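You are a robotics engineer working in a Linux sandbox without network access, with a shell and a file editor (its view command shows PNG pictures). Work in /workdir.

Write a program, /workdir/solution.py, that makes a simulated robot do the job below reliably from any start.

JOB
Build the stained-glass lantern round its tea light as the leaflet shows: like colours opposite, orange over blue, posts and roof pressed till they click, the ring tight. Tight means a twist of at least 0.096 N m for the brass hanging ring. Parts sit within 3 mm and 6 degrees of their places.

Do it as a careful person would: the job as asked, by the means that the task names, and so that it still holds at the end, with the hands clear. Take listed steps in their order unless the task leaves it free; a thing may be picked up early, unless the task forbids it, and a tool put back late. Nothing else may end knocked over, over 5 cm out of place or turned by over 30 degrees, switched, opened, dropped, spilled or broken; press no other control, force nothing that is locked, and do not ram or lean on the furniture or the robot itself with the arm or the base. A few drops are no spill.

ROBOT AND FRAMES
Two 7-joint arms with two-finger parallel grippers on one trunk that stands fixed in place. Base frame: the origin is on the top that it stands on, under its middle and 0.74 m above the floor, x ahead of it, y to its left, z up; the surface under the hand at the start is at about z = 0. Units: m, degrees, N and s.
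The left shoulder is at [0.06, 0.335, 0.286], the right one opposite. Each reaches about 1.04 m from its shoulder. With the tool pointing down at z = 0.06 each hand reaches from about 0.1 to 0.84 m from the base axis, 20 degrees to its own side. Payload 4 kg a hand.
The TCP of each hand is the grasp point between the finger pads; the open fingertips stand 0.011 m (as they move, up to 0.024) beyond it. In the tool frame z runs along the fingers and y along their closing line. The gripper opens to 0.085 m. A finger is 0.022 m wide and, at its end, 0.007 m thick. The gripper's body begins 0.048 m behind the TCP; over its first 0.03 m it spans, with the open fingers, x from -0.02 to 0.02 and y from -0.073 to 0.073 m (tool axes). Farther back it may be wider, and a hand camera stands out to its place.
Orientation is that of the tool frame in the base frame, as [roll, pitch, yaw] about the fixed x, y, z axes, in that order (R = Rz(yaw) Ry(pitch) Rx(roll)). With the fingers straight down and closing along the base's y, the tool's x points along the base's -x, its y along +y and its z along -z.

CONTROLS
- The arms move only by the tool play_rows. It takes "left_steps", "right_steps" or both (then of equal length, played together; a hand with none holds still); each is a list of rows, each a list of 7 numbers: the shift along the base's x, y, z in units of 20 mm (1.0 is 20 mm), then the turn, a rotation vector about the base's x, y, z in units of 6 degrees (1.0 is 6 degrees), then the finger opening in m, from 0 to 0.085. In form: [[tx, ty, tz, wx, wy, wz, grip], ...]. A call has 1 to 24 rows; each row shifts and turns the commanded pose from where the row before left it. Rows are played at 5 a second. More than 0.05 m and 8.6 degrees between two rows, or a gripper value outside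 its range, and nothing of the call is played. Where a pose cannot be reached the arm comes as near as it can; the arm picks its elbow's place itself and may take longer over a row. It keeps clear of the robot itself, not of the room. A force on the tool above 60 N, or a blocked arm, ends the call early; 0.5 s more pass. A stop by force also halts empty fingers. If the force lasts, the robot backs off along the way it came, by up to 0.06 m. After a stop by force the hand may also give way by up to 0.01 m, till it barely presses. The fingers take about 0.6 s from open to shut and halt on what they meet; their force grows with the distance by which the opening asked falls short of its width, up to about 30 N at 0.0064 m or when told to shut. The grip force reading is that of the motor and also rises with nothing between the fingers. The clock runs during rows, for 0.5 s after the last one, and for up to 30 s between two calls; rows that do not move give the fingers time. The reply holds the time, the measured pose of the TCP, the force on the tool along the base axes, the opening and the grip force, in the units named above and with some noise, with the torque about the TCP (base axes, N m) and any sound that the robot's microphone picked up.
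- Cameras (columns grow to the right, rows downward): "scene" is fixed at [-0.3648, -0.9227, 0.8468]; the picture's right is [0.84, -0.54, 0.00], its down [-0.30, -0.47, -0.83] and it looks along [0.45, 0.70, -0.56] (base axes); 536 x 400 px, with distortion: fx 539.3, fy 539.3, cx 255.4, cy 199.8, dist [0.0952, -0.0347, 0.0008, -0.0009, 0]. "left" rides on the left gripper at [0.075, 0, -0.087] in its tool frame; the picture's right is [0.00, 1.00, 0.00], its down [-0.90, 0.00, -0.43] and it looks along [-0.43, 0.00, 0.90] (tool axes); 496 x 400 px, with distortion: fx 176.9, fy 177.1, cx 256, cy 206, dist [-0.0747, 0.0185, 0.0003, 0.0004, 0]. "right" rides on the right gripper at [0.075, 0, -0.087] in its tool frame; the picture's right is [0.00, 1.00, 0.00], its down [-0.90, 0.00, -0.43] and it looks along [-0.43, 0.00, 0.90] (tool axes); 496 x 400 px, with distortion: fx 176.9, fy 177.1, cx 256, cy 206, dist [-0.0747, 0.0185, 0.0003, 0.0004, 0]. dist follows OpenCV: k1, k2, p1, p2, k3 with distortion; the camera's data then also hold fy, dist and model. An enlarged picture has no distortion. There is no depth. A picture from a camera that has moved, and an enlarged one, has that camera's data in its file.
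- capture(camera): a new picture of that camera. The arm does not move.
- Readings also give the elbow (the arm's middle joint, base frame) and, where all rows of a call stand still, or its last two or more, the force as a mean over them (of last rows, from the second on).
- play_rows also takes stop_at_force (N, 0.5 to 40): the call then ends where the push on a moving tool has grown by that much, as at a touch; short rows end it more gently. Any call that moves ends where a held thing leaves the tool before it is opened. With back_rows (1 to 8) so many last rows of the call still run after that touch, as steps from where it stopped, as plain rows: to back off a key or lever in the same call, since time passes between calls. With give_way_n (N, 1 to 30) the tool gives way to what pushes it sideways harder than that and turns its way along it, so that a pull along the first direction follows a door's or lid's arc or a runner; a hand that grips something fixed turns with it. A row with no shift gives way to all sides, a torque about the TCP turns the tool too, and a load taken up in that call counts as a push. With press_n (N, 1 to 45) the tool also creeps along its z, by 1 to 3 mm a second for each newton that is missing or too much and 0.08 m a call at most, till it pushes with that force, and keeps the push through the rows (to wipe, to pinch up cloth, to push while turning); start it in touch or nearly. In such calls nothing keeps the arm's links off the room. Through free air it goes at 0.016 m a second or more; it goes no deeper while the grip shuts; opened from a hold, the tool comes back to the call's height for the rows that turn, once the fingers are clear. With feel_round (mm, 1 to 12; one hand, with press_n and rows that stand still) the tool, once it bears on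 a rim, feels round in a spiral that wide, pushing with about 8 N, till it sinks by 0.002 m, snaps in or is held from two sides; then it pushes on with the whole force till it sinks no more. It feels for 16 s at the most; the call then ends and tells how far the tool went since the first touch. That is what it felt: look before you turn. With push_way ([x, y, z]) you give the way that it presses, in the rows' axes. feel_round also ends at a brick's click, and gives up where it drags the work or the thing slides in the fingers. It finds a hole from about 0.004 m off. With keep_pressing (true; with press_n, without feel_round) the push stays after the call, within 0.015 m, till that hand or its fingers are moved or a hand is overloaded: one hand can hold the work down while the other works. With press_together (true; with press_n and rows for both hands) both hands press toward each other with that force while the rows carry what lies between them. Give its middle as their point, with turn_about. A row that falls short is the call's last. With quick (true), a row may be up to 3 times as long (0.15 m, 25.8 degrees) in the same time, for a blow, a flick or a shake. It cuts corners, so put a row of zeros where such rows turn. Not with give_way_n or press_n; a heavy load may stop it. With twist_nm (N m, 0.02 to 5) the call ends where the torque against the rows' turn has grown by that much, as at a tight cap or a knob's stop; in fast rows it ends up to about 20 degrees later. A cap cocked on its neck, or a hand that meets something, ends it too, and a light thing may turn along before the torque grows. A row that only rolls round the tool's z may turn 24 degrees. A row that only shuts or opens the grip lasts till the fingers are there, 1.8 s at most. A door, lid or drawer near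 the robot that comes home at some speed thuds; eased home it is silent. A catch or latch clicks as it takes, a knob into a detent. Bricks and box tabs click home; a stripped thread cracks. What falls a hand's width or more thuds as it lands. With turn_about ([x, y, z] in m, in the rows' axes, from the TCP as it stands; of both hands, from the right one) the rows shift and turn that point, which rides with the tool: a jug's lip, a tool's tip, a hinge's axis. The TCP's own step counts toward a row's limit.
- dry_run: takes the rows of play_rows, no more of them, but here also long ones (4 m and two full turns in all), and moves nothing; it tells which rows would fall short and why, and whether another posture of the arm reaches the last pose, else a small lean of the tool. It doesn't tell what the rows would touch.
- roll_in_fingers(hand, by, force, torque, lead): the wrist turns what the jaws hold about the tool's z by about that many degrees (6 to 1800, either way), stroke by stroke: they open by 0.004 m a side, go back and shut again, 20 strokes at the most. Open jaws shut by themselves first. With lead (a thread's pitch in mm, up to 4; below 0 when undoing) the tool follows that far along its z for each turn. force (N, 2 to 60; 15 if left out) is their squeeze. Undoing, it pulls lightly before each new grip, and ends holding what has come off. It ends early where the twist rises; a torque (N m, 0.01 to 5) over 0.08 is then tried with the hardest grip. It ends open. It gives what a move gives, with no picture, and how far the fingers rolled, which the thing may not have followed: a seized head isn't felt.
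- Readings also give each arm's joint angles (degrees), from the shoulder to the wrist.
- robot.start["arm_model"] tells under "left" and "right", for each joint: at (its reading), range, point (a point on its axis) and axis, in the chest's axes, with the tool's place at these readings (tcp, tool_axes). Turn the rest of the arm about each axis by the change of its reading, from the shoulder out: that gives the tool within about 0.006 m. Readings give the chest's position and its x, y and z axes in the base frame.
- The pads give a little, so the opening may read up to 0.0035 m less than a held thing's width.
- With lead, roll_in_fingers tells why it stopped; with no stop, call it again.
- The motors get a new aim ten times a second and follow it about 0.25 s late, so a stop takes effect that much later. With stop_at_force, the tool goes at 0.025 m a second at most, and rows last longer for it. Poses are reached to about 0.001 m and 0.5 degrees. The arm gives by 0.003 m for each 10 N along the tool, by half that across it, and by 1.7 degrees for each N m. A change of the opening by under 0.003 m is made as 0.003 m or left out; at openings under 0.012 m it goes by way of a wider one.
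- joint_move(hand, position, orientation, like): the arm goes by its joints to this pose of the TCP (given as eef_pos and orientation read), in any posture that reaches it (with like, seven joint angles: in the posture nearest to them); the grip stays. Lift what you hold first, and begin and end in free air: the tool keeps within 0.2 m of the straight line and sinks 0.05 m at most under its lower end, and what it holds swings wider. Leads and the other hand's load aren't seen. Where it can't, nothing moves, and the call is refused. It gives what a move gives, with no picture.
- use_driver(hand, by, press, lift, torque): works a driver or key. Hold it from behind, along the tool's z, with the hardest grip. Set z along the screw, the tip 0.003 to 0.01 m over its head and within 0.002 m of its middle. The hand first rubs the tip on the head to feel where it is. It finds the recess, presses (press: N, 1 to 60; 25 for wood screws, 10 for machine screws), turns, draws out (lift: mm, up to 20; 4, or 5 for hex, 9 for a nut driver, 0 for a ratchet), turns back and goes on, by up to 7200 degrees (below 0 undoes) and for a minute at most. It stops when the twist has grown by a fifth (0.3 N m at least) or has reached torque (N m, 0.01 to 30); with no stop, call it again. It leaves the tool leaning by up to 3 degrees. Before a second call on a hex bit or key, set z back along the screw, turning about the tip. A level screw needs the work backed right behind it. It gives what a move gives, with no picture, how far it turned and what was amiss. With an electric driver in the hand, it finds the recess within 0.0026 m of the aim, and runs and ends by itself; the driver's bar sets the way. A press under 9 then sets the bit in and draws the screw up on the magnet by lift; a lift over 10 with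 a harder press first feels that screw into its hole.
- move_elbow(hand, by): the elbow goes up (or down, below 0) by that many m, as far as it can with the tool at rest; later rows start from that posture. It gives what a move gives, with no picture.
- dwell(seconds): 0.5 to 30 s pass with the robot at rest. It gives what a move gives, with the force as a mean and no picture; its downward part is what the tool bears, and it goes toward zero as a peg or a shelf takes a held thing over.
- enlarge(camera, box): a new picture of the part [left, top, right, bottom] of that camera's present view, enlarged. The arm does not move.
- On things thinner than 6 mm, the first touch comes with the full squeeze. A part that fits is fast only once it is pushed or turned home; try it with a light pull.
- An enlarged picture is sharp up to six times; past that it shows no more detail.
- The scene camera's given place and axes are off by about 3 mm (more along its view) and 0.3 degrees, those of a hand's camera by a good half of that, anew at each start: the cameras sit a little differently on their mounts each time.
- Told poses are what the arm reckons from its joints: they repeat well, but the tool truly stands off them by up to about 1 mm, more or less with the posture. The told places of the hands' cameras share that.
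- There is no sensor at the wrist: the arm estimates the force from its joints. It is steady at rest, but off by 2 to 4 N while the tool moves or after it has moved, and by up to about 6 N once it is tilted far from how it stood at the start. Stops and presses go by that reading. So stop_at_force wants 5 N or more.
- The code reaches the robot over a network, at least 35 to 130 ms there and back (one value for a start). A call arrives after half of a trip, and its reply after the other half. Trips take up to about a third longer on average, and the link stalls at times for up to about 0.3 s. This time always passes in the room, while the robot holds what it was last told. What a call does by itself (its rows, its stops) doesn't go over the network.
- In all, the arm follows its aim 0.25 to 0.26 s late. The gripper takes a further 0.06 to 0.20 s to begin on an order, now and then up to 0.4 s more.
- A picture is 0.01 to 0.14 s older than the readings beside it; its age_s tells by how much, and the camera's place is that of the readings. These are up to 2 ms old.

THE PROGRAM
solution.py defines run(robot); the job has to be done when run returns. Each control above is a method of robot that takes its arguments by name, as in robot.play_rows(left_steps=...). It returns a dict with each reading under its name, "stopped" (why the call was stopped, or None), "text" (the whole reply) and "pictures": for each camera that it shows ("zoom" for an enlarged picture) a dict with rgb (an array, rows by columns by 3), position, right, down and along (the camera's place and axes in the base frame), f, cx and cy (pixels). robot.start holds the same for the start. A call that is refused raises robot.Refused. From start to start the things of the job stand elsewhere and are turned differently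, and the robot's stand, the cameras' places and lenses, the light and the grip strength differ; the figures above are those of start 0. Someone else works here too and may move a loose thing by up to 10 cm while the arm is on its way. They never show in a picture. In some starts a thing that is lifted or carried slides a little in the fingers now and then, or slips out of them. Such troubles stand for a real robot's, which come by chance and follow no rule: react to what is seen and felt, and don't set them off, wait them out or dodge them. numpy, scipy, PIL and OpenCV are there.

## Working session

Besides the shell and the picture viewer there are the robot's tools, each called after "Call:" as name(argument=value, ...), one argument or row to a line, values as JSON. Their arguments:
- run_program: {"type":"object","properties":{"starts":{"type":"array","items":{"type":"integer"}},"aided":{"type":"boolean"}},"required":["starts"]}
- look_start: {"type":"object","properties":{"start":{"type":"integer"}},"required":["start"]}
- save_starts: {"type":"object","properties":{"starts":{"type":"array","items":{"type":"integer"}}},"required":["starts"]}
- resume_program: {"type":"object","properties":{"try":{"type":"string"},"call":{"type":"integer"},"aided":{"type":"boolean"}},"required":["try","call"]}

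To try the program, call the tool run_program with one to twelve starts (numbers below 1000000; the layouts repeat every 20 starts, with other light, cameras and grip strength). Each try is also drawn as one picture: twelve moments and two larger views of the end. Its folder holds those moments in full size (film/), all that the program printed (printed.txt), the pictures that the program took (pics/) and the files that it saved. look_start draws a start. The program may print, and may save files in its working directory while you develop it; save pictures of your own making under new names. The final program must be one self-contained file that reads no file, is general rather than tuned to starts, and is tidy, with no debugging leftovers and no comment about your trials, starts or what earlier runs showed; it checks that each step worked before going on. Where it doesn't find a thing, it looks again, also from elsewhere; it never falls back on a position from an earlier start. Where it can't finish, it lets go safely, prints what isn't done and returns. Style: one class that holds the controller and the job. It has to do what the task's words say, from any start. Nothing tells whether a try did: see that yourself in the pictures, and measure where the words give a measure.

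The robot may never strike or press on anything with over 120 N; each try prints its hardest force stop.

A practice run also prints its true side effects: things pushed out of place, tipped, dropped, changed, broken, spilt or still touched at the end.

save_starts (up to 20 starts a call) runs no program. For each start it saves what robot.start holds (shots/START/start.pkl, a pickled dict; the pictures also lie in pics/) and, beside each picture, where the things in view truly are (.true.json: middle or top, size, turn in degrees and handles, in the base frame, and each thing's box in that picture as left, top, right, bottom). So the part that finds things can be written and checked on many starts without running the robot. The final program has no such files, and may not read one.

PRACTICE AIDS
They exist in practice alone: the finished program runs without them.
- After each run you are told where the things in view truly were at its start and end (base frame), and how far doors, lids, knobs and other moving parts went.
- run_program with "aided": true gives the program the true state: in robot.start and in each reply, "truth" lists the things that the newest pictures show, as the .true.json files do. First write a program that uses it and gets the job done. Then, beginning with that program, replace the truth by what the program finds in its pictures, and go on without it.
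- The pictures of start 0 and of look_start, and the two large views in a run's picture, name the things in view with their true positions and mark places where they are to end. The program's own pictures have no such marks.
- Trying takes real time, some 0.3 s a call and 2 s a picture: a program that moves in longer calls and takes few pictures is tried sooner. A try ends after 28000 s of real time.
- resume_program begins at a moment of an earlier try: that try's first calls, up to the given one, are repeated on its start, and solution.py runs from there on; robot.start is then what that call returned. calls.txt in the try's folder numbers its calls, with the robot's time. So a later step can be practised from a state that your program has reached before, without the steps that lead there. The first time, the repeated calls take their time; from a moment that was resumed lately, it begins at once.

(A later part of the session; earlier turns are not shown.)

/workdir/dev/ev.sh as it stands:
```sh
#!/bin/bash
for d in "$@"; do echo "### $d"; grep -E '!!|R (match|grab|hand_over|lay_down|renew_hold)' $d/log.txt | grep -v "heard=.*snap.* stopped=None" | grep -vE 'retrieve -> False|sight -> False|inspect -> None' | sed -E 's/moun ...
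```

Call:
run_program(
  starts=[0,1,2,3,4,5,6,7,8,9,10,11],
  aided=true,
)

```text
start 0: the program ran to its end; ended at 83 s after 46 calls; force stops 0; side effects: gl ring is still touched; picture: runs/030_start0/film.png
truly, at the start (base frame, m): white tea light middle [0.32, 0.2, 0.023], turned -90.0 degrees; tall blue pane middle [0.213, 0.065, 0.045], turned 0.0 degrees; grey glazing bar middle [0.213, 0.245, 0.028], turned 0.0 degrees; short orange pane middle [0.213, -0.165, 0.035], turned 0.0 degrees; tall blue pane middle [0.213, 0.11, 0.045], turned 0.0 degrees; grey glazing bar middle [0.213, 0.285, 0.028], turned 0.0 degrees; short orange pane middle [0.213, -0.21, 0.035], turned 0.0 degrees; tall green pane middle [0.213, 0.155, 0.045], turned 0.0 degrees; grey glazing bar middle [0.213, 0.325, 0.028], turned 0.0 degrees; short red pane middle [0.213, -0.255, 0.035], turned 0.0 degrees; tall green pane middle [0.213, 0.2, 0.045], turned 0.0 degrees; grey glazing bar middle [0.213, 0.365, 0.028], turned 0.0 degrees; short red pane middle [0.213, -0.3, 0.035], turned 0.0 degrees; grooved lantern post middle [0.273, -0.365, 0.073], turned -90.0 degrees; grooved lantern post middle [0.273, -0.425, 0.073], turned -90.0 degrees; grooved lantern post middle [0.217, -0.365, 0.073], turned -90.0 degrees
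truly, at the end (base frame, m): white tea light middle [0.32, 0.2, 0.023], turned -90.0 degrees; tall blue pane middle [0.213, 0.065, 0.045], turned 0.0 degrees; grey glazing bar middle [0.213, 0.245, 0.028], turned 0.0 degrees; short orange pane middle [0.213, -0.165, 0.035], turned 0.0 degrees; tall blue pane middle [0.213, 0.11, 0.045], turned 0.0 degrees; grey glazing bar middle [0.213, 0.285, 0.028], turned 0.0 degrees; short orange pane middle [0.213, -0.21, 0.035], turned 0.0 degrees; tall green pane middle [0.213, 0.155, 0.045], turned 0.0 degrees; grey glazing bar middle [0.213, 0.325, 0.028], turned 0.0 degrees; short red pane middle [0.213, -0.255, 0.035], turned 0.0 degrees; tall green pane middle [0.213, 0.2, 0.045], turned 0.0 degrees; grey glazing bar middle [0.213, 0.365, 0.028], turned 0.0 degrees; short red pane middle [0.213, -0.3, 0.035], turned 0.0 degrees; grooved lantern post middle [0.273, -0.365, 0.073], turned -90.0 degrees; grooved lantern post middle [0.273, -0.425, 0.073], turned -90.0 degrees; grooved lantern post middle [0.217, -0.365, 0.073], turned -90.0 degrees
~~~~~~~^^^^^^^^^^^^^^^^^^^^^^^^^^^^^^^^^^^^^^^^^^^^^^^^^^^^^^^^^^^^^^^^^^
  File "solution.py", line 1368, in g
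    r = f(self, *a, **k)
  File "solution.py", line 653, in travel
    raise HeldUp(f'the {self.hand} hand was held up on its way')
<run_path>.HeldUp: the left hand was held up on its way

start 1: the program ran to its end; ended at 84 s after 47 calls; force stops 0; side effects: gl ring is still touched; picture: runs/030_start1/film.png
truly, at the start (base frame, m): white tea light middle [0.32, 0.2, 0.023], turned -90.0 degrees; tall blue pane middle [0.213, 0.065, 0.045], turned 0.0 degrees; grey glazing bar middle [0.213, 0.245, 0.028], turned 0.0 degrees; short orange pane middle [0.213, -0.165, 0.035], turned 0.0 degrees; tall blue pane middle [0.213, 0.11, 0.045], turned 0.0 degrees; grey glazing bar middle [0.213, 0.285, 0.028], turned 0.0 degrees; short orange pane middle [0.213, -0.21, 0.035], turned 0.0 degrees; tall green pane middle [0.213, 0.155, 0.045], turned 0.0 degrees; grey glazing bar middle [0.213, 0.325, 0.028], turned 0.0 degrees; short red pane middle [0.213, -0.255, 0.035], turned 0.0 degrees; tall green pane middle [0.213, 0.2, 0.045], turned 0.0 degrees; grey glazing bar middle [0.213, 0.365, 0.028], turned 0.0 degrees; short red pane middle [0.213, -0.3, 0.035], turned 0.0 degrees; grooved lantern post middle [0.273, -0.365, 0.073], turned -90.0 degrees; grooved lantern post middle [0.273, -0.425, 0.073], turned -90.0 degrees; grooved lantern post middle [0.217, -0.365, 0.073], turned -90.0 degrees
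truly, at the end (base frame, m): white tea light middle [0.32, 0.2, 0.023], turned -90.0 degrees; tall blue pane middle [0.213, 0.065, 0.045], turned 0.0 degrees; grey glazing bar middle [0.213, 0.245, 0.028], turned 0.0 degrees; short orange pane middle [0.213, -0.165, 0.035], turned 0.0 degrees; tall blue pane middle [0.213, 0.11, 0.045], turned 0.0 degrees; grey glazing bar middle [0.213, 0.285, 0.028], turned 0.0 degrees; short orange pane middle [0.213, -0.21, 0.035], turned 0.0 degrees; tall green pane middle [0.213, 0.155, 0.045], turned 0.0 degrees; grey glazing bar middle [0.213, 0.325, 0.028], turned 0.0 degrees; short red pane middle [0.213, -0.255, 0.035], turned 0.0 degrees; tall green pane middle [0.213, 0.2, 0.045], turned 0.0 degrees; grey glazing bar middle [0.213, 0.365, 0.028], turned 0.0 degrees; short red pane middle [0.213, -0.3, 0.035], turned 0.0 degrees; grooved lantern post middle [0.273, -0.365, 0.073], turned -90.0 degrees; grooved lantern post middle [0.273, -0.425, 0.073], turned -90.0 degrees; grooved lantern post middle [0.217, -0.365, 0.073], turned -90.0 degrees
~~~~~~~^^^^^^^^^^^^^^^^^^^^^^^^^^^^^^^^^^^^^^^^^^^^^^^^^^^^^^^^^^^^^^^^^^
  File "solution.py", line 1368, in g
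    r = f(self, *a, **k)
  File "solution.py", line 653, in travel
    raise HeldUp(f'the {self.hand} hand was held up on its way')
<run_path>.HeldUp: the left hand was held up on its way

start 2: the program ran to its end; ended at 752 s after 365 calls; force stops 0; side effects: none; picture: runs/030_start2/film.png
truly, at the start (base frame, m): white tea light middle [0.32, 0.2, 0.023], turned -90.0 degrees; tall blue pane middle [0.213, 0.065, 0.045], turned 0.0 degrees; grey glazing bar middle [0.213, 0.245, 0.028], turned 0.0 degrees; short orange pane middle [0.213, -0.165, 0.035], turned 0.0 degrees; tall blue pane middle [0.213, 0.11, 0.045], turned 0.0 degrees; grey glazing bar middle [0.213, 0.285, 0.028], turned 0.0 degrees; short orange pane middle [0.213, -0.21, 0.035], turned 0.0 degrees; tall green pane middle [0.213, 0.155, 0.045], turned 0.0 degrees; grey glazing bar middle [0.213, 0.325, 0.028], turned 0.0 degrees; short red pane middle [0.213, -0.255, 0.035], turned 0.0 degrees; tall green pane middle [0.213, 0.2, 0.045], turned 0.0 degrees; grey glazing bar middle [0.213, 0.365, 0.028], turned 0.0 degrees; short red pane middle [0.213, -0.3, 0.035], turned 0.0 degrees; grooved lantern post middle [0.273, -0.365, 0.073], turned -90.0 degrees; grooved lantern post middle [0.273, -0.425, 0.073], turned -90.0 degrees; grooved lantern post middle [0.217, -0.365, 0.073], turned -90.0 degrees
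truly, at the end (base frame, m): white tea light middle [0.321, 0.2, 0.023], turned -91.0 degrees; tall blue pane middle [0.213, 0.065, 0.045], turned 0.0 degrees; grey glazing bar middle [0.213, 0.245, 0.028], turned 0.0 degrees; short orange pane middle [0.213, -0.165, 0.035], turned 0.0 degrees; tall blue pane middle [0.213, 0.11, 0.045], turned 0.0 degrees; grey glazing bar middle [0.213, 0.285, 0.028], turned 0.0 degrees; short orange pane middle [0.331, 0.12, 0.017], turned -178.0 degrees; tall green pane middle [0.213, 0.155, 0.045], turned 0.0 degrees; grey glazing bar middle [0.213, 0.325, 0.028], turned 0.0 degrees; short red pane middle [0.213, -0.255, 0.035], turned 0.0 degrees; tall green pane middle [0.212, 0.2, 0.045], turned 0.0 degrees; grey glazing bar middle [0.213, 0.365, 0.028], turned 0.0 degrees; short red pane middle [0.213, -0.3, 0.035], turned 0.0 degrees; grooved lantern post middle [0.273, -0.365, 0.073], turned -90.0 degrees; grooved lantern post middle [0.273, -0.425, 0.073], turned -90.0 degrees; grooved lantern post middle [0.217, -0.365, 0.073], turned -90.0 degrees
ile "solution.py", line 1414, in run
    d.fetch(RING)
    ~~~~~~~^^^^^^
  File "solution.py", line 1368, in g
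    r = f(self, *a, **k)
  File "solution.py", line 1104, in fetch
    raise RuntimeError(f'no {part.name} could be found and picked up')
RuntimeError: no ring could be found and picked up

start 3: the program ran to its end; ended at 81 s after 47 calls; force stops 0; side effects: gl ring is still touched; picture: runs/030_start3/film.png
truly, at the start (base frame, m): white tea light middle [0.32, 0.2, 0.023], turned -90.0 degrees; tall blue pane middle [0.213, 0.065, 0.045], turned 0.0 degrees; grey glazing bar middle [0.213, 0.245, 0.028], turned 0.0 degrees; short orange pane middle [0.213, -0.165, 0.035], turned 0.0 degrees; tall blue pane middle [0.213, 0.11, 0.045], turned 0.0 degrees; grey glazing bar middle [0.213, 0.285, 0.028], turned 0.0 degrees; short orange pane middle [0.213, -0.21, 0.035], turned 0.0 degrees; tall green pane middle [0.213, 0.155, 0.045], turned 0.0 degrees; grey glazing bar middle [0.213, 0.325, 0.028], turned 0.0 degrees; short red pane middle [0.213, -0.255, 0.035], turned 0.0 degrees; tall green pane middle [0.213, 0.2, 0.045], turned 0.0 degrees; grey glazing bar middle [0.213, 0.365, 0.028], turned 0.0 degrees; short red pane middle [0.213, -0.3, 0.035], turned 0.0 degrees; grooved lantern post middle [0.273, -0.365, 0.073], turned -90.0 degrees; grooved lantern post middle [0.273, -0.425, 0.073], turned -90.0 degrees; grooved lantern post middle [0.217, -0.365, 0.073], turned -90.0 degrees
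truly, at the end (base frame, m): white tea light middle [0.32, 0.2, 0.023], turned -90.0 degrees; tall blue pane middle [0.213, 0.065, 0.045], turned 0.0 degrees; grey glazing bar middle [0.213, 0.245, 0.028], turned 0.0 degrees; short orange pane middle [0.213, -0.165, 0.035], turned 0.0 degrees; tall blue pane middle [0.213, 0.11, 0.045], turned 0.0 degrees; grey glazing bar middle [0.213, 0.285, 0.028], turned 0.0 degrees; short orange pane middle [0.213, -0.21, 0.035], turned 0.0 degrees; tall green pane middle [0.213, 0.155, 0.045], turned 0.0 degrees; grey glazing bar middle [0.213, 0.325, 0.028], turned 0.0 degrees; short red pane middle [0.213, -0.255, 0.035], turned 0.0 degrees; tall green pane middle [0.213, 0.2, 0.045], turned 0.0 degrees; grey glazing bar middle [0.213, 0.365, 0.028], turned 0.0 degrees; short red pane middle [0.213, -0.3, 0.035], turned 0.0 degrees; grooved lantern post middle [0.273, -0.365, 0.073], turned -90.0 degrees; grooved lantern post middle [0.273, -0.425, 0.073], turned -90.0 degrees; grooved lantern post middle [0.217, -0.365, 0.073], turned -90.0 degrees
~~~~~~~^^^^^^^^^^^^^^^^^^^^^^^^^^^^^^^^^^^^^^^^^^^^^^^^^^^^^^^^^^^^^^^^^^
  File "solution.py", line 1368, in g
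    r = f(self, *a, **k)
  File "solution.py", line 653, in travel
    raise HeldUp(f'the {self.hand} hand was held up on its way')
<run_path>.HeldUp: the left hand was held up on its way

start 4: the program ran to its end; ended at 590 s after 280 calls; force stops 0; side effects: none; picture: runs/030_start4/film.png
truly, at the start (base frame, m): white tea light middle [0.32, 0.2, 0.023], turned -90.0 degrees; tall blue pane middle [0.213, 0.065, 0.045], turned 0.0 degrees; grey glazing bar middle [0.213, 0.245, 0.028], turned 0.0 degrees; short orange pane middle [0.213, -0.165, 0.035], turned 0.0 degrees; tall blue pane middle [0.213, 0.11, 0.045], turned 0.0 degrees; grey glazing bar middle [0.213, 0.285, 0.028], turned 0.0 degrees; short orange pane middle [0.213, -0.21, 0.035], turned 0.0 degrees; tall green pane middle [0.213, 0.155, 0.045], turned 0.0 degrees; grey glazing bar middle [0.213, 0.325, 0.028], turned 0.0 degrees; short red pane middle [0.213, -0.255, 0.035], turned 0.0 degrees; tall green pane middle [0.213, 0.2, 0.045], turned 0.0 degrees; grey glazing bar middle [0.213, 0.365, 0.028], turned 0.0 degrees; short red pane middle [0.213, -0.3, 0.035], turned 0.0 degrees; grooved lantern post middle [0.273, -0.365, 0.073], turned -90.0 degrees; grooved lantern post middle [0.273, -0.425, 0.073], turned -90.0 degrees; grooved lantern post middle [0.217, -0.365, 0.073], turned -90.0 degrees
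truly, at the end (base frame, m): white tea light middle [0.32, 0.2, 0.023], turned -90.0 degrees; tall blue pane middle [0.213, 0.065, 0.045], turned 0.0 degrees; grey glazing bar middle [0.213, 0.245, 0.028], turned 0.0 degrees; short orange pane middle [0.214, -0.165, 0.035], turned 0.0 degrees; tall blue pane middle [0.213, 0.11, 0.045], turned 0.0 degrees; grey glazing bar middle [0.213, 0.285, 0.028], turned 0.0 degrees; short orange pane middle [0.214, -0.209, 0.035], turned 0.0 degrees; tall green pane middle [0.213, 0.155, 0.045], turned 0.0 degrees; grey glazing bar middle [0.213, 0.325, 0.028], turned 0.0 degrees; short red pane middle [0.214, -0.255, 0.035], turned 0.0 degrees; tall green pane middle [0.213, 0.2, 0.045], turned 0.0 degrees; grey glazing bar middle [0.213, 0.365, 0.028], turned 0.0 degrees; short red pane middle [0.214, -0.3, 0.035], turned 0.0 degrees; grooved lantern post middle [0.274, -0.365, 0.073], turned -90.0 degrees; grooved lantern post middle [0.274, -0.425, 0.073], turned -90.0 degrees; grooved lantern post middle [0.218, -0.365, 0.073], turned -90.0 degrees
ile "solution.py", line 1414, in run
    d.fetch(RING)
    ~~~~~~~^^^^^^
  File "solution.py", line 1368, in g
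    r = f(self, *a, **k)
  File "solution.py", line 1104, in fetch
    raise RuntimeError(f'no {part.name} could be found and picked up')
RuntimeError: no ring could be found and picked up

start 5: the program ran to its end; ended at 84 s after 47 calls; force stops 0; side effects: gl ring is still touched; picture: runs/030_start5/film.png
truly, at the start (base frame, m): white tea light middle [0.32, 0.2, 0.023], turned -90.0 degrees; tall blue pane middle [0.213, 0.065, 0.045], turned 0.0 degrees; grey glazing bar middle [0.213, 0.245, 0.028], turned 0.0 degrees; short orange pane middle [0.213, -0.165, 0.035], turned 0.0 degrees; tall blue pane middle [0.213, 0.11, 0.045], turned 0.0 degrees; grey glazing bar middle [0.213, 0.285, 0.028], turned 0.0 degrees; short orange pane middle [0.213, -0.21, 0.035], turned 0.0 degrees; tall green pane middle [0.213, 0.155, 0.045], turned 0.0 degrees; grey glazing bar middle [0.213, 0.325, 0.028], turned 0.0 degrees; short red pane middle [0.213, -0.255, 0.035], turned 0.0 degrees; tall green pane middle [0.213, 0.2, 0.045], turned 0.0 degrees; grey glazing bar middle [0.213, 0.365, 0.028], turned 0.0 degrees; short red pane middle [0.213, -0.3, 0.035], turned 0.0 degrees; grooved lantern post middle [0.273, -0.365, 0.073], turned -90.0 degrees; grooved lantern post middle [0.273, -0.425, 0.073], turned -90.0 degrees; grooved lantern post middle [0.217, -0.365, 0.073], turned -90.0 degrees
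truly, at the end (base frame, m): white tea light middle [0.32, 0.2, 0.023], turned -90.0 degrees; tall blue pane middle [0.213, 0.065, 0.045], turned 0.0 degrees; grey glazing bar middle [0.213, 0.245, 0.028], turned 0.0 degrees; short orange pane middle [0.213, -0.165, 0.035], turned 0.0 degrees; tall blue pane middle [0.213, 0.11, 0.045], turned 0.0 degrees; grey glazing bar middle [0.213, 0.285, 0.028], turned 0.0 degrees; short orange pane middle [0.213, -0.21, 0.035], turned 0.0 degrees; tall green pane middle [0.213, 0.155, 0.045], turned 0.0 degrees; grey glazing bar middle [0.213, 0.325, 0.028], turned 0.0 degrees; short red pane middle [0.213, -0.255, 0.035], turned 0.0 degrees; tall green pane middle [0.213, 0.2, 0.045], turned 0.0 degrees; grey glazing bar middle [0.213, 0.365, 0.028], turned 0.0 degrees; short red pane middle [0.213, -0.3, 0.035], turned 0.0 degrees; grooved lantern post middle [0.273, -0.365, 0.073], turned -90.0 degrees; grooved lantern post middle [0.273, -0.425, 0.073], turned -90.0 degrees; grooved lantern post middle [0.217, -0.365, 0.073], turned -90.0 degrees
~~~~~~~^^^^^^^^^^^^^^^^^^^^^^^^^^^^^^^^^^^^^^^^^^^^^^^^^^^^^^^^^^^^^^^^^^
  File "solution.py", line 1368, in g
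    r = f(self, *a, **k)
  File "solution.py", line 653, in travel
    raise HeldUp(f'the {self.hand} hand was held up on its way')
<run_path>.HeldUp: the left hand was held up on its way

start 6: the program ran to its end; ended at 83 s after 45 calls; force stops 0; side effects: gl ring is still touched; picture: runs/030_start6/film.png
truly, at the start (base frame, m): white tea light middle [0.32, 0.2, 0.023], turned -90.0 degrees; tall blue pane middle [0.213, 0.065, 0.045], turned 0.0 degrees; grey glazing bar middle [0.213, 0.245, 0.028], turned 0.0 degrees; short orange pane middle [0.213, -0.165, 0.035], turned 0.0 degrees; tall blue pane middle [0.213, 0.11, 0.045], turned 0.0 degrees; grey glazing bar middle [0.213, 0.285, 0.028], turned 0.0 degrees; short orange pane middle [0.213, -0.21, 0.035], turned 0.0 degrees; tall green pane middle [0.213, 0.155, 0.045], turned 0.0 degrees; grey glazing bar middle [0.213, 0.325, 0.028], turned 0.0 degrees; short red pane middle [0.213, -0.255, 0.035], turned 0.0 degrees; tall green pane middle [0.213, 0.2, 0.045], turned 0.0 degrees; grey glazing bar middle [0.213, 0.365, 0.028], turned 0.0 degrees; short red pane middle [0.213, -0.3, 0.035], turned 0.0 degrees; grooved lantern post middle [0.273, -0.365, 0.073], turned -90.0 degrees; grooved lantern post middle [0.273, -0.425, 0.073], turned -90.0 degrees; grooved lantern post middle [0.217, -0.365, 0.073], turned -90.0 degrees
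truly, at the end (base frame, m): white tea light middle [0.32, 0.2, 0.023], turned -90.0 degrees; tall blue pane middle [0.213, 0.065, 0.045], turned 0.0 degrees; grey glazing bar middle [0.213, 0.245, 0.028], turned 0.0 degrees; short orange pane middle [0.213, -0.165, 0.035], turned 0.0 degrees; tall blue pane middle [0.213, 0.11, 0.045], turned 0.0 degrees; grey glazing bar middle [0.213, 0.285, 0.028], turned 0.0 degrees; short orange pane middle [0.213, -0.21, 0.035], turned 0.0 degrees; tall green pane middle [0.213, 0.155, 0.045], turned 0.0 degrees; grey glazing bar middle [0.213, 0.325, 0.028], turned 0.0 degrees; short red pane middle [0.213, -0.255, 0.035], turned 0.0 degrees; tall green pane middle [0.213, 0.2, 0.045], turned 0.0 degrees; grey glazing bar middle [0.213, 0.365, 0.028], turned 0.0 degrees; short red pane middle [0.213, -0.3, 0.035], turned 0.0 degrees; grooved lantern post middle [0.273, -0.365, 0.073], turned -90.0 degrees; grooved lantern post middle [0.273, -0.425, 0.073], turned -90.0 degrees; grooved lantern post middle [0.217, -0.365, 0.073], turned -90.0 degrees
~~~~~~~^^^^^^^^^^^^^^^^^^^^^^^^^^^^^^^^^^^^^^^^^^^^^^^^^^^^^^^^^^^^^^^^^^
  File "solution.py", line 1368, in g
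    r = f(self, *a, **k)
  File "solution.py", line 653, in travel
    raise HeldUp(f'the {self.hand} hand was held up on its way')
<run_path>.HeldUp: the left hand was held up on its way

start 7: the program ran to its end; ended at 700 s after 329 calls; force stops 0; side effects: none; picture: runs/030_start7/film.png
truly, at the start (base frame, m): white tea light middle [0.32, 0.2, 0.023], turned -90.0 degrees; tall blue pane middle [0.213, 0.065, 0.045], turned 0.0 degrees; grey glazing bar middle [0.213, 0.245, 0.028], turned 0.0 degrees; short orange pane middle [0.213, -0.165, 0.035], turned 0.0 degrees; tall blue pane middle [0.213, 0.11, 0.045], turned 0.0 degrees; grey glazing bar middle [0.213, 0.285, 0.028], turned 0.0 degrees; short orange pane middle [0.213, -0.21, 0.035], turned 0.0 degrees; tall green pane middle [0.213, 0.155, 0.045], turned 0.0 degrees; grey glazing bar middle [0.213, 0.325, 0.028], turned 0.0 degrees; short red pane middle [0.213, -0.255, 0.035], turned 0.0 degrees; tall green pane middle [0.213, 0.2, 0.045], turned 0.0 degrees; grey glazing bar middle [0.213, 0.365, 0.028], turned 0.0 degrees; short red pane middle [0.213, -0.3, 0.035], turned 0.0 degrees; grooved lantern post middle [0.273, -0.365, 0.073], turned -90.0 degrees; grooved lantern post middle [0.273, -0.425, 0.073], turned -90.0 degrees; grooved lantern post middle [0.217, -0.365, 0.073], turned -90.0 degrees
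truly, at the end (base frame, m): white tea light middle [0.315, 0.201, 0.023], turned -92.0 degrees; tall blue pane middle [0.213, 0.065, 0.045], turned 0.0 degrees; grey glazing bar middle [0.213, 0.245, 0.028], turned 0.0 degrees; short orange pane middle [0.289, 0.051, 0.017], turned 88.0 degrees; tall blue pane middle [0.212, 0.11, 0.045], turned 0.0 degrees; grey glazing bar middle [0.213, 0.285, 0.028], turned 0.0 degrees; short orange pane middle [0.3, 0.121, 0.017], turned 178.0 degrees; tall green pane middle [0.213, 0.155, 0.045], turned 0.0 degrees; grey glazing bar middle [0.213, 0.325, 0.028], turned 0.0 degrees; short red pane middle [0.213, -0.255, 0.035], turned 0.0 degrees; tall green pane middle [0.213, 0.2, 0.045], turned 0.0 degrees; grey glazing bar middle [0.213, 0.365, 0.028], turned 0.0 degrees; short red pane middle [0.213, -0.3, 0.035], turned 0.0 degrees; grooved lantern post middle [0.273, -0.365, 0.073], turned -90.0 degrees; grooved lantern post middle [0.273, -0.425, 0.073], turned -90.0 degrees; grooved lantern post middle [0.217, -0.365, 0.073], turned -90.0 degrees
ile "solution.py", line 1414, in run
    d.fetch(RING)
    ~~~~~~~^^^^^^
  File "solution.py", line 1368, in g
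    r = f(self, *a, **k)
  File "solution.py", line 1104, in fetch
    raise RuntimeError(f'no {part.name} could be found and picked up')
RuntimeError: no ring could be found and picked up

start 8: the program ran to its end; ended at 664 s after 324 calls; force stops 0; side effects: none; picture: runs/030_start8/film.png
truly, at the start (base frame, m): white tea light middle [0.32, 0.2, 0.023], turned -90.0 degrees; tall blue pane middle [0.213, 0.065, 0.045], turned 0.0 degrees; grey glazing bar middle [0.213, 0.245, 0.028], turned 0.0 degrees; short orange pane middle [0.213, -0.165, 0.035], turned 0.0 degrees; tall blue pane middle [0.213, 0.11, 0.045], turned 0.0 degrees; grey glazing bar middle [0.213, 0.285, 0.028], turned 0.0 degrees; short orange pane middle [0.213, -0.21, 0.035], turned 0.0 degrees; tall green pane middle [0.213, 0.155, 0.045], turned 0.0 degrees; grey glazing bar middle [0.213, 0.325, 0.028], turned 0.0 degrees; short red pane middle [0.213, -0.255, 0.035], turned 0.0 degrees; tall green pane middle [0.213, 0.2, 0.045], turned 0.0 degrees; grey glazing bar middle [0.213, 0.365, 0.028], turned 0.0 degrees; short red pane middle [0.213, -0.3, 0.035], turned 0.0 degrees; grooved lantern post middle [0.273, -0.365, 0.073], turned -90.0 degrees; grooved lantern post middle [0.273, -0.425, 0.073], turned -90.0 degrees; grooved lantern post middle [0.217, -0.365, 0.073], turned -90.0 degrees
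truly, at the end (base frame, m): white tea light middle [0.321, 0.2, 0.023], turned -90.0 degrees; tall blue pane middle [0.213, 0.065, 0.045], turned 0.0 degrees; grey glazing bar middle [0.213, 0.245, 0.028], turned 0.0 degrees; short orange pane middle [0.213, -0.165, 0.035], turned 0.0 degrees; tall blue pane middle [0.213, 0.11, 0.045], turned 0.0 degrees; grey glazing bar middle [0.213, 0.285, 0.028], turned 0.0 degrees; short orange pane middle [0.32, 0.259, 0.017], turned -179.0 degrees; tall green pane middle [0.213, 0.155, 0.045], turned 0.0 degrees; grey glazing bar middle [0.213, 0.325, 0.028], turned 0.0 degrees; short red pane middle [0.213, -0.255, 0.035], turned 0.0 degrees; tall green pane middle [0.212, 0.2, 0.045], turned 0.0 degrees; grey glazing bar middle [0.213, 0.365, 0.028], turned 0.0 degrees; short red pane middle [0.213, -0.3, 0.035], turned 0.0 degrees; grooved lantern post middle [0.273, -0.365, 0.073], turned -90.0 degrees; grooved lantern post middle [0.273, -0.425, 0.073], turned -90.0 degrees; grooved lantern post middle [0.217, -0.365, 0.073], turned -90.0 degrees
ile "solution.py", line 1414, in run
    d.fetch(RING)
    ~~~~~~~^^^^^^
  File "solution.py", line 1368, in g
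    r = f(self, *a, **k)
  File "solution.py", line 1104, in fetch
    raise RuntimeError(f'no {part.name} could be found and picked up')
RuntimeError: no ring could be found and picked up

start 9: the program ran to its end; ended at 980 s after 438 calls; force stops 0; side effects: none; picture: runs/030_start9/film.png
truly, at the start (base frame, m): white tea light middle [0.32, 0.2, 0.023], turned -90.0 degrees; tall blue pane middle [0.213, 0.065, 0.045], turned 0.0 degrees; grey glazing bar middle [0.213, 0.245, 0.028], turned 0.0 degrees; short orange pane middle [0.213, -0.165, 0.035], turned 0.0 degrees; tall blue pane middle [0.213, 0.11, 0.045], turned 0.0 degrees; grey glazing bar middle [0.213, 0.285, 0.028], turned 0.0 degrees; short orange pane middle [0.213, -0.21, 0.035], turned 0.0 degrees; tall green pane middle [0.213, 0.155, 0.045], turned 0.0 degrees; grey glazing bar middle [0.213, 0.325, 0.028], turned 0.0 degrees; short red pane middle [0.213, -0.255, 0.035], turned 0.0 degrees; tall green pane middle [0.213, 0.2, 0.045], turned 0.0 degrees; grey glazing bar middle [0.213, 0.365, 0.028], turned 0.0 degrees; short red pane middle [0.213, -0.3, 0.035], turned 0.0 degrees; grooved lantern post middle [0.273, -0.365, 0.073], turned -90.0 degrees; grooved lantern post middle [0.273, -0.425, 0.073], turned -90.0 degrees; grooved lantern post middle [0.217, -0.365, 0.073], turned -90.0 degrees
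truly, at the end (base frame, m): white tea light middle [0.318, 0.196, 0.023], turned -87.0 degrees; tall blue pane middle [0.213, 0.065, 0.045], turned 0.0 degrees; grey glazing bar middle [0.213, 0.245, 0.028], turned 0.0 degrees; short orange pane middle [0.213, -0.165, 0.035], turned 0.0 degrees; tall blue pane middle [0.213, 0.11, 0.045], turned 0.0 degrees; grey glazing bar middle [0.213, 0.285, 0.028], turned 0.0 degrees; short orange pane middle [0.35, 0.133, 0.017], turned -179.0 degrees; tall green pane middle [0.213, 0.155, 0.045], turned 0.0 degrees; grey glazing bar middle [0.213, 0.325, 0.028], turned 0.0 degrees; short red pane middle [0.213, -0.255, 0.035], turned 0.0 degrees; tall green pane middle [0.213, 0.2, 0.045], turned 0.0 degrees; grey glazing bar middle [0.213, 0.365, 0.028], turned 0.0 degrees; short red pane middle [0.213, -0.3, 0.035], turned 0.0 degrees; grooved lantern post middle [0.273, -0.365, 0.073], turned -90.0 degrees; grooved lantern post middle [0.273, -0.425, 0.073], turned -90.0 degrees; grooved lantern post middle [0.217, -0.365, 0.073], turned -90.0 degrees
ile "solution.py", line 1414, in run
    d.fetch(RING)
    ~~~~~~~^^^^^^
  File "solution.py", line 1368, in g
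    r = f(self, *a, **k)
  File "solution.py", line 1104, in fetch
    raise RuntimeError(f'no {part.name} could be found and picked up')
RuntimeError: no ring could be found and picked up

start 10: the program ran to its end; ended at 1275 s after 564 calls; force stops 0; side effects: none; picture: runs/030_start10/film.png
truly, at the start (base frame, m): white tea light middle [0.32, 0.2, 0.023], turned -90.0 degrees; tall blue pane middle [0.213, 0.065, 0.045], turned 0.0 degrees; grey glazing bar middle [0.213, 0.245, 0.028], turned 0.0 degrees; short orange pane middle [0.213, -0.165, 0.035], turned 0.0 degrees; tall blue pane middle [0.213, 0.11, 0.045], turned 0.0 degrees; grey glazing bar middle [0.213, 0.285, 0.028], turned 0.0 degrees; short orange pane middle [0.213, -0.21, 0.035], turned 0.0 degrees; tall green pane middle [0.213, 0.155, 0.045], turned 0.0 degrees; grey glazing bar middle [0.213, 0.325, 0.028], turned 0.0 degrees; short red pane middle [0.213, -0.255, 0.035], turned 0.0 degrees; tall green pane middle [0.213, 0.2, 0.045], turned 0.0 degrees; grey glazing bar middle [0.213, 0.365, 0.028], turned 0.0 degrees; short red pane middle [0.213, -0.3, 0.035], turned 0.0 degrees; grooved lantern post middle [0.273, -0.365, 0.073], turned -90.0 degrees; grooved lantern post middle [0.273, -0.425, 0.073], turned -90.0 degrees; grooved lantern post middle [0.217, -0.365, 0.073], turned -90.0 degrees
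truly, at the end (base frame, m): white tea light middle [0.32, 0.196, 0.023], turned -92.0 degrees; tall blue pane middle [0.213, 0.065, 0.045], turned 0.0 degrees; grey glazing bar middle [0.213, 0.245, 0.028], turned 0.0 degrees; short orange pane middle [0.213, -0.165, 0.035], turned 0.0 degrees; tall blue pane middle [0.213, 0.11, 0.045], turned 0.0 degrees; grey glazing bar middle [0.213, 0.285, 0.028], turned 0.0 degrees; short orange pane middle [0.352, 0.121, 0.017], turned -177.0 degrees; tall green pane middle [0.213, 0.155, 0.045], turned 0.0 degrees; grey glazing bar middle [0.213, 0.325, 0.028], turned 0.0 degrees; short red pane middle [0.213, -0.255, 0.035], turned 0.0 degrees; tall green pane middle [0.213, 0.2, 0.045], turned 0.0 degrees; grey glazing bar middle [0.213, 0.365, 0.028], turned 0.0 degrees; short red pane middle [0.213, -0.3, 0.035], turned 0.0 degrees; grooved lantern post middle [0.273, -0.365, 0.073], turned -90.0 degrees; grooved lantern post middle [0.273, -0.425, 0.073], turned -90.0 degrees; grooved lantern post middle [0.217, -0.365, 0.073], turned -90.0 degrees
ile "solution.py", line 1414, in run
    d.fetch(RING)
    ~~~~~~~^^^^^^
  File "solution.py", line 1368, in g
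    r = f(self, *a, **k)
  File "solution.py", line 1104, in fetch
    raise RuntimeError(f'no {part.name} could be found and picked up')
RuntimeError: no ring could be found and picked up

start 11: the program ran to its end; ended at 81 s after 47 calls; force stops 0; side effects: gl ring is still touched; picture: runs/030_start11/film.png
truly, at the start (base frame, m): white tea light middle [0.32, 0.2, 0.023], turned -90.0 degrees; tall blue pane middle [0.213, 0.065, 0.045], turned 0.0 degrees; grey glazing bar middle [0.213, 0.245, 0.028], turned 0.0 degrees; short orange pane middle [0.213, -0.165, 0.035], turned 0.0 degrees; tall blue pane middle [0.213, 0.11, 0.045], turned 0.0 degrees; grey glazing bar middle [0.213, 0.285, 0.028], turned 0.0 degrees; short orange pane middle [0.213, -0.21, 0.035], turned 0.0 degrees; tall green pane middle [0.213, 0.155, 0.045], turned 0.0 degrees; grey glazing bar middle [0.213, 0.325, 0.028], turned 0.0 degrees; short red pane middle [0.213, -0.255, 0.035], turned 0.0 degrees; tall green pane middle [0.213, 0.2, 0.045], turned 0.0 degrees; grey glazing bar middle [0.213, 0.365, 0.028], turned 0.0 degrees; short red pane middle [0.213, -0.3, 0.035], turned 0.0 degrees; grooved lantern post middle [0.273, -0.365, 0.073], turned -90.0 degrees; grooved lantern post middle [0.273, -0.425, 0.073], turned -90.0 degrees; grooved lantern post middle [0.217, -0.365, 0.073], turned -90.0 degrees
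truly, at the end (base frame, m): white tea light middle [0.32, 0.2, 0.023], turned -90.0 degrees; tall blue pane middle [0.213, 0.065, 0.045], turned 0.0 degrees; grey glazing bar middle [0.213, 0.245, 0.028], turned 0.0 degrees; short orange pane middle [0.213, -0.165, 0.035], turned 0.0 degrees; tall blue pane middle [0.213, 0.11, 0.045], turned 0.0 degrees; grey glazing bar middle [0.213, 0.285, 0.028], turned 0.0 degrees; short orange pane middle [0.213, -0.21, 0.035], turned 0.0 degrees; tall green pane middle [0.213, 0.155, 0.045], turned 0.0 degrees; grey glazing bar middle [0.213, 0.325, 0.028], turned 0.0 degrees; short red pane middle [0.213, -0.255, 0.035], turned 0.0 degrees; tall green pane middle [0.213, 0.2, 0.045], turned 0.0 degrees; grey glazing bar middle [0.213, 0.365, 0.028], turned 0.0 degrees; short red pane middle [0.213, -0.3, 0.035], turned 0.0 degrees; grooved lantern post middle [0.273, -0.365, 0.073], turned -90.0 degrees; grooved lantern post middle [0.273, -0.425, 0.073], turned -90.0 degrees; grooved lantern post middle [0.217, -0.365, 0.073], turned -90.0 degrees
~~~~~~~^^^^^^^^^^^^^^^^^^^^^^^^^^^^^^^^^^^^^^^^^^^^^^^^^^^^^^^^^^^^^^^^^^
  File "solution.py", line 1368, in g
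    r = f(self, *a, **k)
  File "solution.py", line 653, in travel
    raise HeldUp(f'the {self.hand} hand was held up on its way')
<run_path>.HeldUp: the left hand was held up on its way
```

```bash
cd /workdir; W=190 dev/ev.sh runs/030_start2 runs/030_start4 runs/030_start8 | head -90; cat runs/030_start10/printed.txt | head
```

```text
### runs/030_start2
 !! DROP cycle 0 #47
 R match019 q 0.93 at [ 227.25 -211.43 42.31] tilt 58 yaw 16 | truth short orange pane [0.213, -0.21, 0.035] yaw 0.0 tilt 0
 R grab -> True: cost 0.8 left at [ 217.66 -211.18 48.22] z [ 0.01 -0.13 -0.99] w 7 proper False
 R lay_down -> [326. 135. 26.8] #77 t 144.0
 R match022 q 1.02 at [368.8 122.59 4.17] tilt 148 yaw -93 | truth short orange pane [0.331, 0.123, 0.017] yaw -180.0 tilt 90
 R grab -> None: cost 0.4 left at [366.67 128.08 13.78] z [ 0.19 0.01 -0.98] w 7 proper False
 R grab -> None: cost 0.9 left at [368.8 122.59 4.17] z [ 0.19 0.01 -0.98] w 7 proper False
 R grab -> None: cost 0.4 left at [366.67 128.08 13.78] z [ 0.19 0.01 -0.98] w 7 proper False
 R grab -> None: cost 1.9 left at [366.67 128.08 13.78] z [ 0.14 0.51 -0.85] w 7 proper False
 R match028 q 0.35 at [365.65 456.48 76.86] tilt 155 yaw -2 | truth grey glazing bar [0.213, 0.365, 0.028] yaw 0.0 tilt 0
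 R match031 q 0.90 at [ 232.49 -164.77 43.93] tilt 63 yaw -173 | truth short orange pane [0.213, -0.165, 0.035] yaw 0.0 tilt 0
 R match034 q 1.01 at [369.72 119.79 1.56] tilt 154 yaw -87 | truth short orange pane [0.332, 0.123, 0.017] yaw 180.0 tilt 90
 R grab -> None: cost 0.5 right at [367.39 115.37 11.67] z [ 0.21 -0.01 -0.98] w 7 proper False
 R grab -> None: cost 3.5 right at [367.39 115.37 11.67] z [-0.02 0.39 -0.92] w 29 proper False
 R grab -> None: cost 0.5 right at [367.39 115.37 11.67] z [ 0.21 -0.01 -0.98] w 7 proper False
 R grab -> None: cost 1.9 right at [367.39 115.37 11.67] z [ 0.2 0.49 -0.85] w 7 proper False
 R match040 q 0.88 at [ 229.48 -165.48 43.18] tilt 82 yaw -178 | truth short orange pane [0.213, -0.165, 0.035] yaw 0.0 tilt 0
 R match043 q 1.36 at [279.27 222.78 26.04] tilt 96 yaw -35 | truth white tea light [0.321, 0.2, 0.023] yaw -91.0 tilt 0
 R grab -> None: cost 1.4 left at [279.27 222.78 26.04] z [-0.07 -0.09 -0.99] w 41 proper False
 R grab -> None: cost 1.4 left at [279.27 222.78 26.04] z [-0.07 -0.09 -0.99] w 41 proper False
 R grab -> True: cost 2.9 left at [279.27 222.78 26.04] z [-0.45 0.24 -0.86] w 41 proper False
 R lay_down -> [350. 80. 26.8] #192 t 399.6
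 R match046 q 1.00 at [354.05 65.7 30.47] tilt 61 yaw -82 | truth short orange pane [0.333, 0.124, 0.017] yaw -180.0 tilt 90
 R grab -> False: cost 1.2 right at [363.7 67.67 35.96] z [ 0.27 -0.07 -0.96] w 29 proper False
 R match054 q 0.44 at [373.22 437.89 17.12] tilt 166 yaw 178 | truth grey glazing bar [0.213, 0.365, 0.028] yaw 0.0 tilt 0
 R match057 q 1.01 at [369.77 122.76 3.7 ] tilt 147 yaw -86 | truth short orange pane [0.333, 0.124, 0.017] yaw -180.0 tilt 90
 R grab -> None: cost 1.9 left at [367.58 117.01 13.15] z [ 0.14 -0.51 -0.85] w 7 proper False
 R grab -> None: cost 2.1 left at [371.96 128.52 -5.74] z [ 0.2 -0.01 -0.98] w 7 proper False
 R grab -> None: cost 1.0 left at [369.77 122.76 3.7 ] z [ 0.2 -0.01 -0.98] w 7 proper False
 R grab -> None: cost 3.4 left at [369.77 122.76 3.7 ] z [-0.11 -0.48 -0.87] w 7 proper False
 R match063 q 1.00 at [369.01 123.69 8.76] tilt 136 yaw 95 | truth short orange pane [0.333, 0.123, 0.017] yaw -180.0 tilt 90
 R grab -> None: cost 1.8 left at [370.89 131.32 0.68] z [ 0.16 -0.01 -0.99] w 7 proper False
 R grab -> False: cost 0.5 left at [367.14 116.06 16.85] z [ 0.16 -0.01 -0.99] w 7 proper False
 R match070 q 1.30 at [354.88 64.95 24.42] tilt 97 yaw -85 | truth short orange pane [0.331, 0.123, 0.017] yaw 180.0 tilt 90
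 R grab -> False: cost 1.0 right at [354.88 64.95 24.42] z [-0.18 0.44 -0.88] w 29 proper True
 R match076 q 0.89 at [ 229.65 -164.77 43.38] tilt 83 yaw -175 | truth short orange pane [0.213, -0.165, 0.035] yaw 0.0 tilt 0
 R match079 q 0.42 at [384.75 441.1 4.44] tilt 174 yaw 180 | truth grey glazing bar [0.213, 0.365, 0.028] yaw 0.0 tilt 0
 R match082 q 1.03 at [368.49 123.33 4.15] tilt 150 yaw -94 | truth short orange pane [0.331, 0.123, 0.017] yaw 180.0 tilt 90
 R grab -> None: cost 2.1 left at [370.7 118.1 -5.59] z [ 0.2 0.01 -0.98] w 7 proper False
 R grab -> False: cost 2.8 left at [366.29 128.56 13.9 ] z [-0.07 -0.49 -0.87] w 7 proper False
 R match089 q 0.49 at [383.6 446.59 -22.22] tilt 167 yaw 1 | truth grey glazing bar [0.213, 0.365, 0.028] yaw 0.0 tilt 0
 R match092 q 0.88 at [ 229.72 -163.84 42.8 ] tilt 82 yaw -24 | truth short orange pane [0.213, -0.165, 0.035] yaw 0.0 tilt 0
 R match095 q 0.33 at [385.26 482.25 -3.13] tilt 18 yaw 176 | truth grey glazing bar [0.213, 0.365, 0.028] yaw 0.0 tilt 0
### runs/030_start4
 !! DROP cycle 0 #47
 R match020 q 0.95 at [ 226.76 -210.63 41.83] tilt 64 yaw 18 | truth short orange pane [0.213, -0.21, 0.035] yaw 0.0 tilt 0
 R grab -> False: cost 0.9 left at [ 216.68 -210.11 46.86] z [ 0. -0.15 -0.99] w 7 proper False
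 R match027 q 0.43 at [371.73 441.94 1.63] tilt 164 yaw 177 | truth grey glazing bar [0.213, 0.365, 0.028] yaw 0.0 tilt 0
 R match030 q 0.46 at [375.55 445.04 -12.2 ] tilt 174 yaw 179 | truth grey glazing bar [0.213, 0.365, 0.028] yaw 0.0 tilt 0
 R match033 q 0.92 at [ 232.15 -208.37 42.74] tilt 67 yaw -14 | truth short orange pane [0.213, -0.209, 0.035] yaw 0.0 tilt 3
 R grab -> False: cost 0.9 left at [ 242.49 -207.74 47.2 ] z [ 0. -0.11 -0.99] w 7 proper False
 R match038 q 0.98 at [ 231.86 -164.84 39.41] tilt 64 yaw -15 | truth short orange pane [0.213, -0.165, 0.035] yaw 0.0 tilt 0
 !! #132 step 18 grab -> False
 R grab -> False: cost 4.1 right at [ 241.95 -164.58 44.44] z [-0.68 0.2 -0.71] w 7 proper False
 R match045 q 0.93 at [ 227.66 -210.82 43.43] tilt 74 yaw 24 | truth short orange pane [0.213, -0.21, 0.035] yaw 0.0 tilt 0
 R grab -> False: cost 1.0 left at [ 227.66 -210.82 43.43] z [ 0. -0.12 -0.99] w 7 proper False
 R match051 q 0.93 at [ 195.75 -209.31 42.2 ] tilt 81 yaw -51 | truth short orange pane [0.213, -0.209, 0.035] yaw 0.0 tilt 3
 !! #183 step 18 grab -> False
 R grab -> False: cost 1.2 left at [ 195.75 -209.31 42.2 ] z [-0. -0.2 -0.98] w 7 proper False
 R match057 q 0.41 at [390.65 443.24 -4.35] tilt 174 yaw -179 | truth grey glazing bar [0.213, 0.365, 0.028] yaw 0.0 tilt 0
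 R match060 q 0.32 at [368.79 477.25 -10.96] tilt 71 yaw -36 | truth grey glazing bar [0.213, 0.365, 0.028] yaw 0.0 tilt 0
 R match063 q 0.94 at [ 229.39 -163.43 41.17] tilt 56 yaw -173 | truth short orange pane [0.213, -0.165, 0.035] yaw 0.0 tilt 0
 !! #219 step 18 grab -> False
 R grab -> False: cost 2.2 right at [ 238.77 -163.04 47.41] z [-0.27 0.27 -0.92] w 7 proper False
 R match069 q 0.97 at [ 231.11 -164.3 40.64] tilt 74 yaw 158 | truth short orange pane [0.213, -0.165, 0.035] yaw 0.0 tilt 0
 R grab -> None: cost 3.5 left at [ 231.11 -164.3 40.64] z [ 0.28 -0. -0.96] w 41 proper False
 R grab -> None: cost 4.8 left at [ 231.11 -164.3 40.64] z [ 0.25 0.5 -0.83] w 41 proper False
 R grab -> None: cost 3.5 left at [ 231.11 -164.3 40.64] z [ 0.28 -0. -0.96] w 41 proper False
 !! #252 step 18 grab -> False
 R grab -> False: cost 4.2 right at [ 241.93 -164.37 43.82] z [-0.68 0.21 -0.71] w 7 proper False
 R match075 q 0.34 at [359.96 393.42 15.07] tilt 120 yaw 156 | truth grey glazing bar [0.213, 0.365, 0.028] yaw 0.0 tilt 0
 R match078 q 0.93 at [ 226.73 -210.95 41.9 ] tilt 64 yaw -165 | truth short orange pane [0.214, -0.211, 0.035] yaw 0.0 tilt 0
 R grab -> False: cost 0.8 left at [ 216.57 -210.62 46.78] z [ 0. -0.12 -0.99] w 7 proper False
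### runs/030_start8
 !! DROP cycle 0 #47
 R match019 q 1.30 at [294. 218.23 26.86] tilt 95 yaw -47 | truth white tea light [0.32, 0.2, 0.023] yaw -90.0 tilt 0
 R grab -> True: cost 1.2 left at [294. 218.23 26.86] z [-0.06 -0.05 -1. ] w 41 proper False
 R lay_down -> [326. 100. 26.9] #74 t 137.2
 R match022 q 1.36 at [326.25 99.22 24. ] tilt 95 yaw -87 | truth white tea light [0.321, 0.2, 0.023] yaw -90.0 tilt 0
 R grab -> False: cost 1.1 left at [326.25 99.22 24. ] z [-0.07 -0.48 -0.88] w 29 proper True
 R match029 q 0.30 at [363.87 467.23 35.59] tilt 105 yaw 41 | truth grey glazing bar [0.213, 0.365, 0.028] yaw 0.0 tilt 0
 R match032 q 1.38 at [327.35 97.66 22.63] tilt 112 yaw -84 | truth white tea light [0.321, 0.2, 0.023] yaw -90.0 tilt 0
 R grab -> False: cost -0.3 left at [327.35 97.66 22.63] z [-0.37 -0.12 -0.92] w 29 proper True
 R match038 q 1.00 at [ 192.49 -165.67 39.01] tilt 65 yaw 17 | truth short orange pane [0.213, -0.165, 0.035] yaw 0.0 tilt 0
 R match046 q 0.97 at [ 230.28 -209.33 40.97] tilt 55 yaw 6 | truth short orange pane [0.213, -0.21, 0.035] yaw 0.0 tilt 0
 R grab -> True: cost 0.8 left at [ 239.56 -208.98 47.36] z [-0. 0.03 -1. ] w 7 proper False
 R lay_down -> [302. 275. 26.9] #168 t 334.8
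 R match049 q 0.94 at [367.3 259.34 8.49] tilt 137 yaw -97 | truth short orange pane [0.329, 0.259, 0.017] yaw -179.0 tilt 90
 R grab -> False: cost 1.4 left at [364.31 266.38 16.78] z [ 0. 0. -1.] w 7 proper False
ile "solution.py", line 1414, in run
    d.fetch(RING)
    ~~~~~~~^^^^^^
  File "solution.py", line 1368, in g
    r = f(self, *a, **k)
  File "solution.py", line 1104, in fetch
    raise RuntimeError(f'no {part.name} could be found and picked up')
RuntimeError: no ring could be found and picked up
```

```bash
cd /workdir; ls runs/030_start2/match* runs/030_start4/match* | head -50; tail -12 runs/030_start0/log.txt | cut -c1-260
```

```text
runs/030_start2/match019.png
runs/030_start2/match022.png
runs/030_start2/match028.png
runs/030_start2/match031.png
runs/030_start2/match034.png
runs/030_start2/match040.png
runs/030_start2/match043.png
runs/030_start2/match046.png
runs/030_start2/match054.png
runs/030_start2/match057.png
runs/030_start2/match063.png
runs/030_start2/match070.png
runs/030_start2/match076.png
runs/030_start2/match079.png
runs/030_start2/match082.png
runs/030_start2/match089.png
runs/030_start2/match092.png
runs/030_start2/match095.png
runs/030_start4/match020.png
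runs/030_start4/match027.png
runs/030_start4/match030.png
runs/030_start4/match033.png
runs/030_start4/match038.png
runs/030_start4/match045.png
runs/030_start4/match051.png
runs/030_start4/match057.png
runs/030_start4/match060.png
runs/030_start4/match063.png
runs/030_start4/match069.png
runs/030_start4/match075.png
runs/030_start4/match078.png
    #36 t62.7 find/inspect l n19 tcp [319.8 280.8  95.4]  F[-0.1, 0.7, 0.2] Tz -0.1 op 45.5 J [-19  22 -37 135  27  30  51] Ez 677
  M p012_18_inspect q=0.57 at [319.97 279.42  14.8 ] yaw 90.5 change [-1.1   0.1   0.    0.    0.    1.04]
    #38 t63.7 pick/close_on l n1 tcp [320.2 279.2  94.5]  F[-0.1, 1.3, 0.1] Tz -0.16 op 45.5 J [-18  22 -36 135  27  29  50] Ez 677
    #39 t66.2 pick/close_on l n10 tcp [320.  279.2  47. ]  F[-0.1, 0.6, 0.4] Tz -0.12 op 45.5 J [ -7  29 -23 139  38  17  39] Ez 655
    #40 t67.0 pick/close_on l n1 tcp [320.4 279.2  43.3]  F[0.4, 0.5, 0.4] Tz -0.23 op 45.5 J [ -6  30 -22 139  39  16  39] Ez 653
    #41 t68.2 pick/close_on/set_grip l n1 tcp [320.4 279.2  43.2]  F[0.2, 0.5, 0.2] Tz -0.26 op 20.9 J [ -6  30 -22 139  39  16  38] Ez 653
  M p013_18_check_hold q=0.56 at [320.49 278.87  14.8 ] yaw 90.8 change [-0.56 -0.04 -0.    0.    0.    0.  ]
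    #43 t70.1 pick/take_up l n6 tcp [320.3 279.3  71.3] foot [320.44 278.97  42.9 ] rot [-0.16 -0.16 90.9 ] F[-0.7, 0.0, -1.0] Tz -0.33 op 20.9 J [-13  25 -30 137  32  23  44] Ez 667
  R fetch -> None #43 t 70.1
    #44 t73.6  l n16 tcp [315.3 180.9 187.1] foot [322.3  165.97 163.97] rot [-34.91  21.56 109.42] F[-1.3, -0.7, 1.0] Tz 0.15 op 20.9 J [-76  21 -87 145 -30  16  87] Ez 681
    #45 t78.8 park l n23 tcp [360.3 320.  309.7] foot [360.02 319.81 281.3 ] rot [-0.3 -0.1  0.1] F[0.1, -0.5, -1.4] Tz -0.06 op 20.9 J [ -66   33 -104  105   32   85  136] Ez 641
    #46 t83.0  l n21 tcp [317.8 175.1 195.3] foot [325.03 158.39 173.5 ] rot [-38.91  23.84 104.79] F[-1.8, 1.1, 0.1] Tz 0.03 op 20.9 J [-76  32 -92 145  -3  12  64] Ez 647
```

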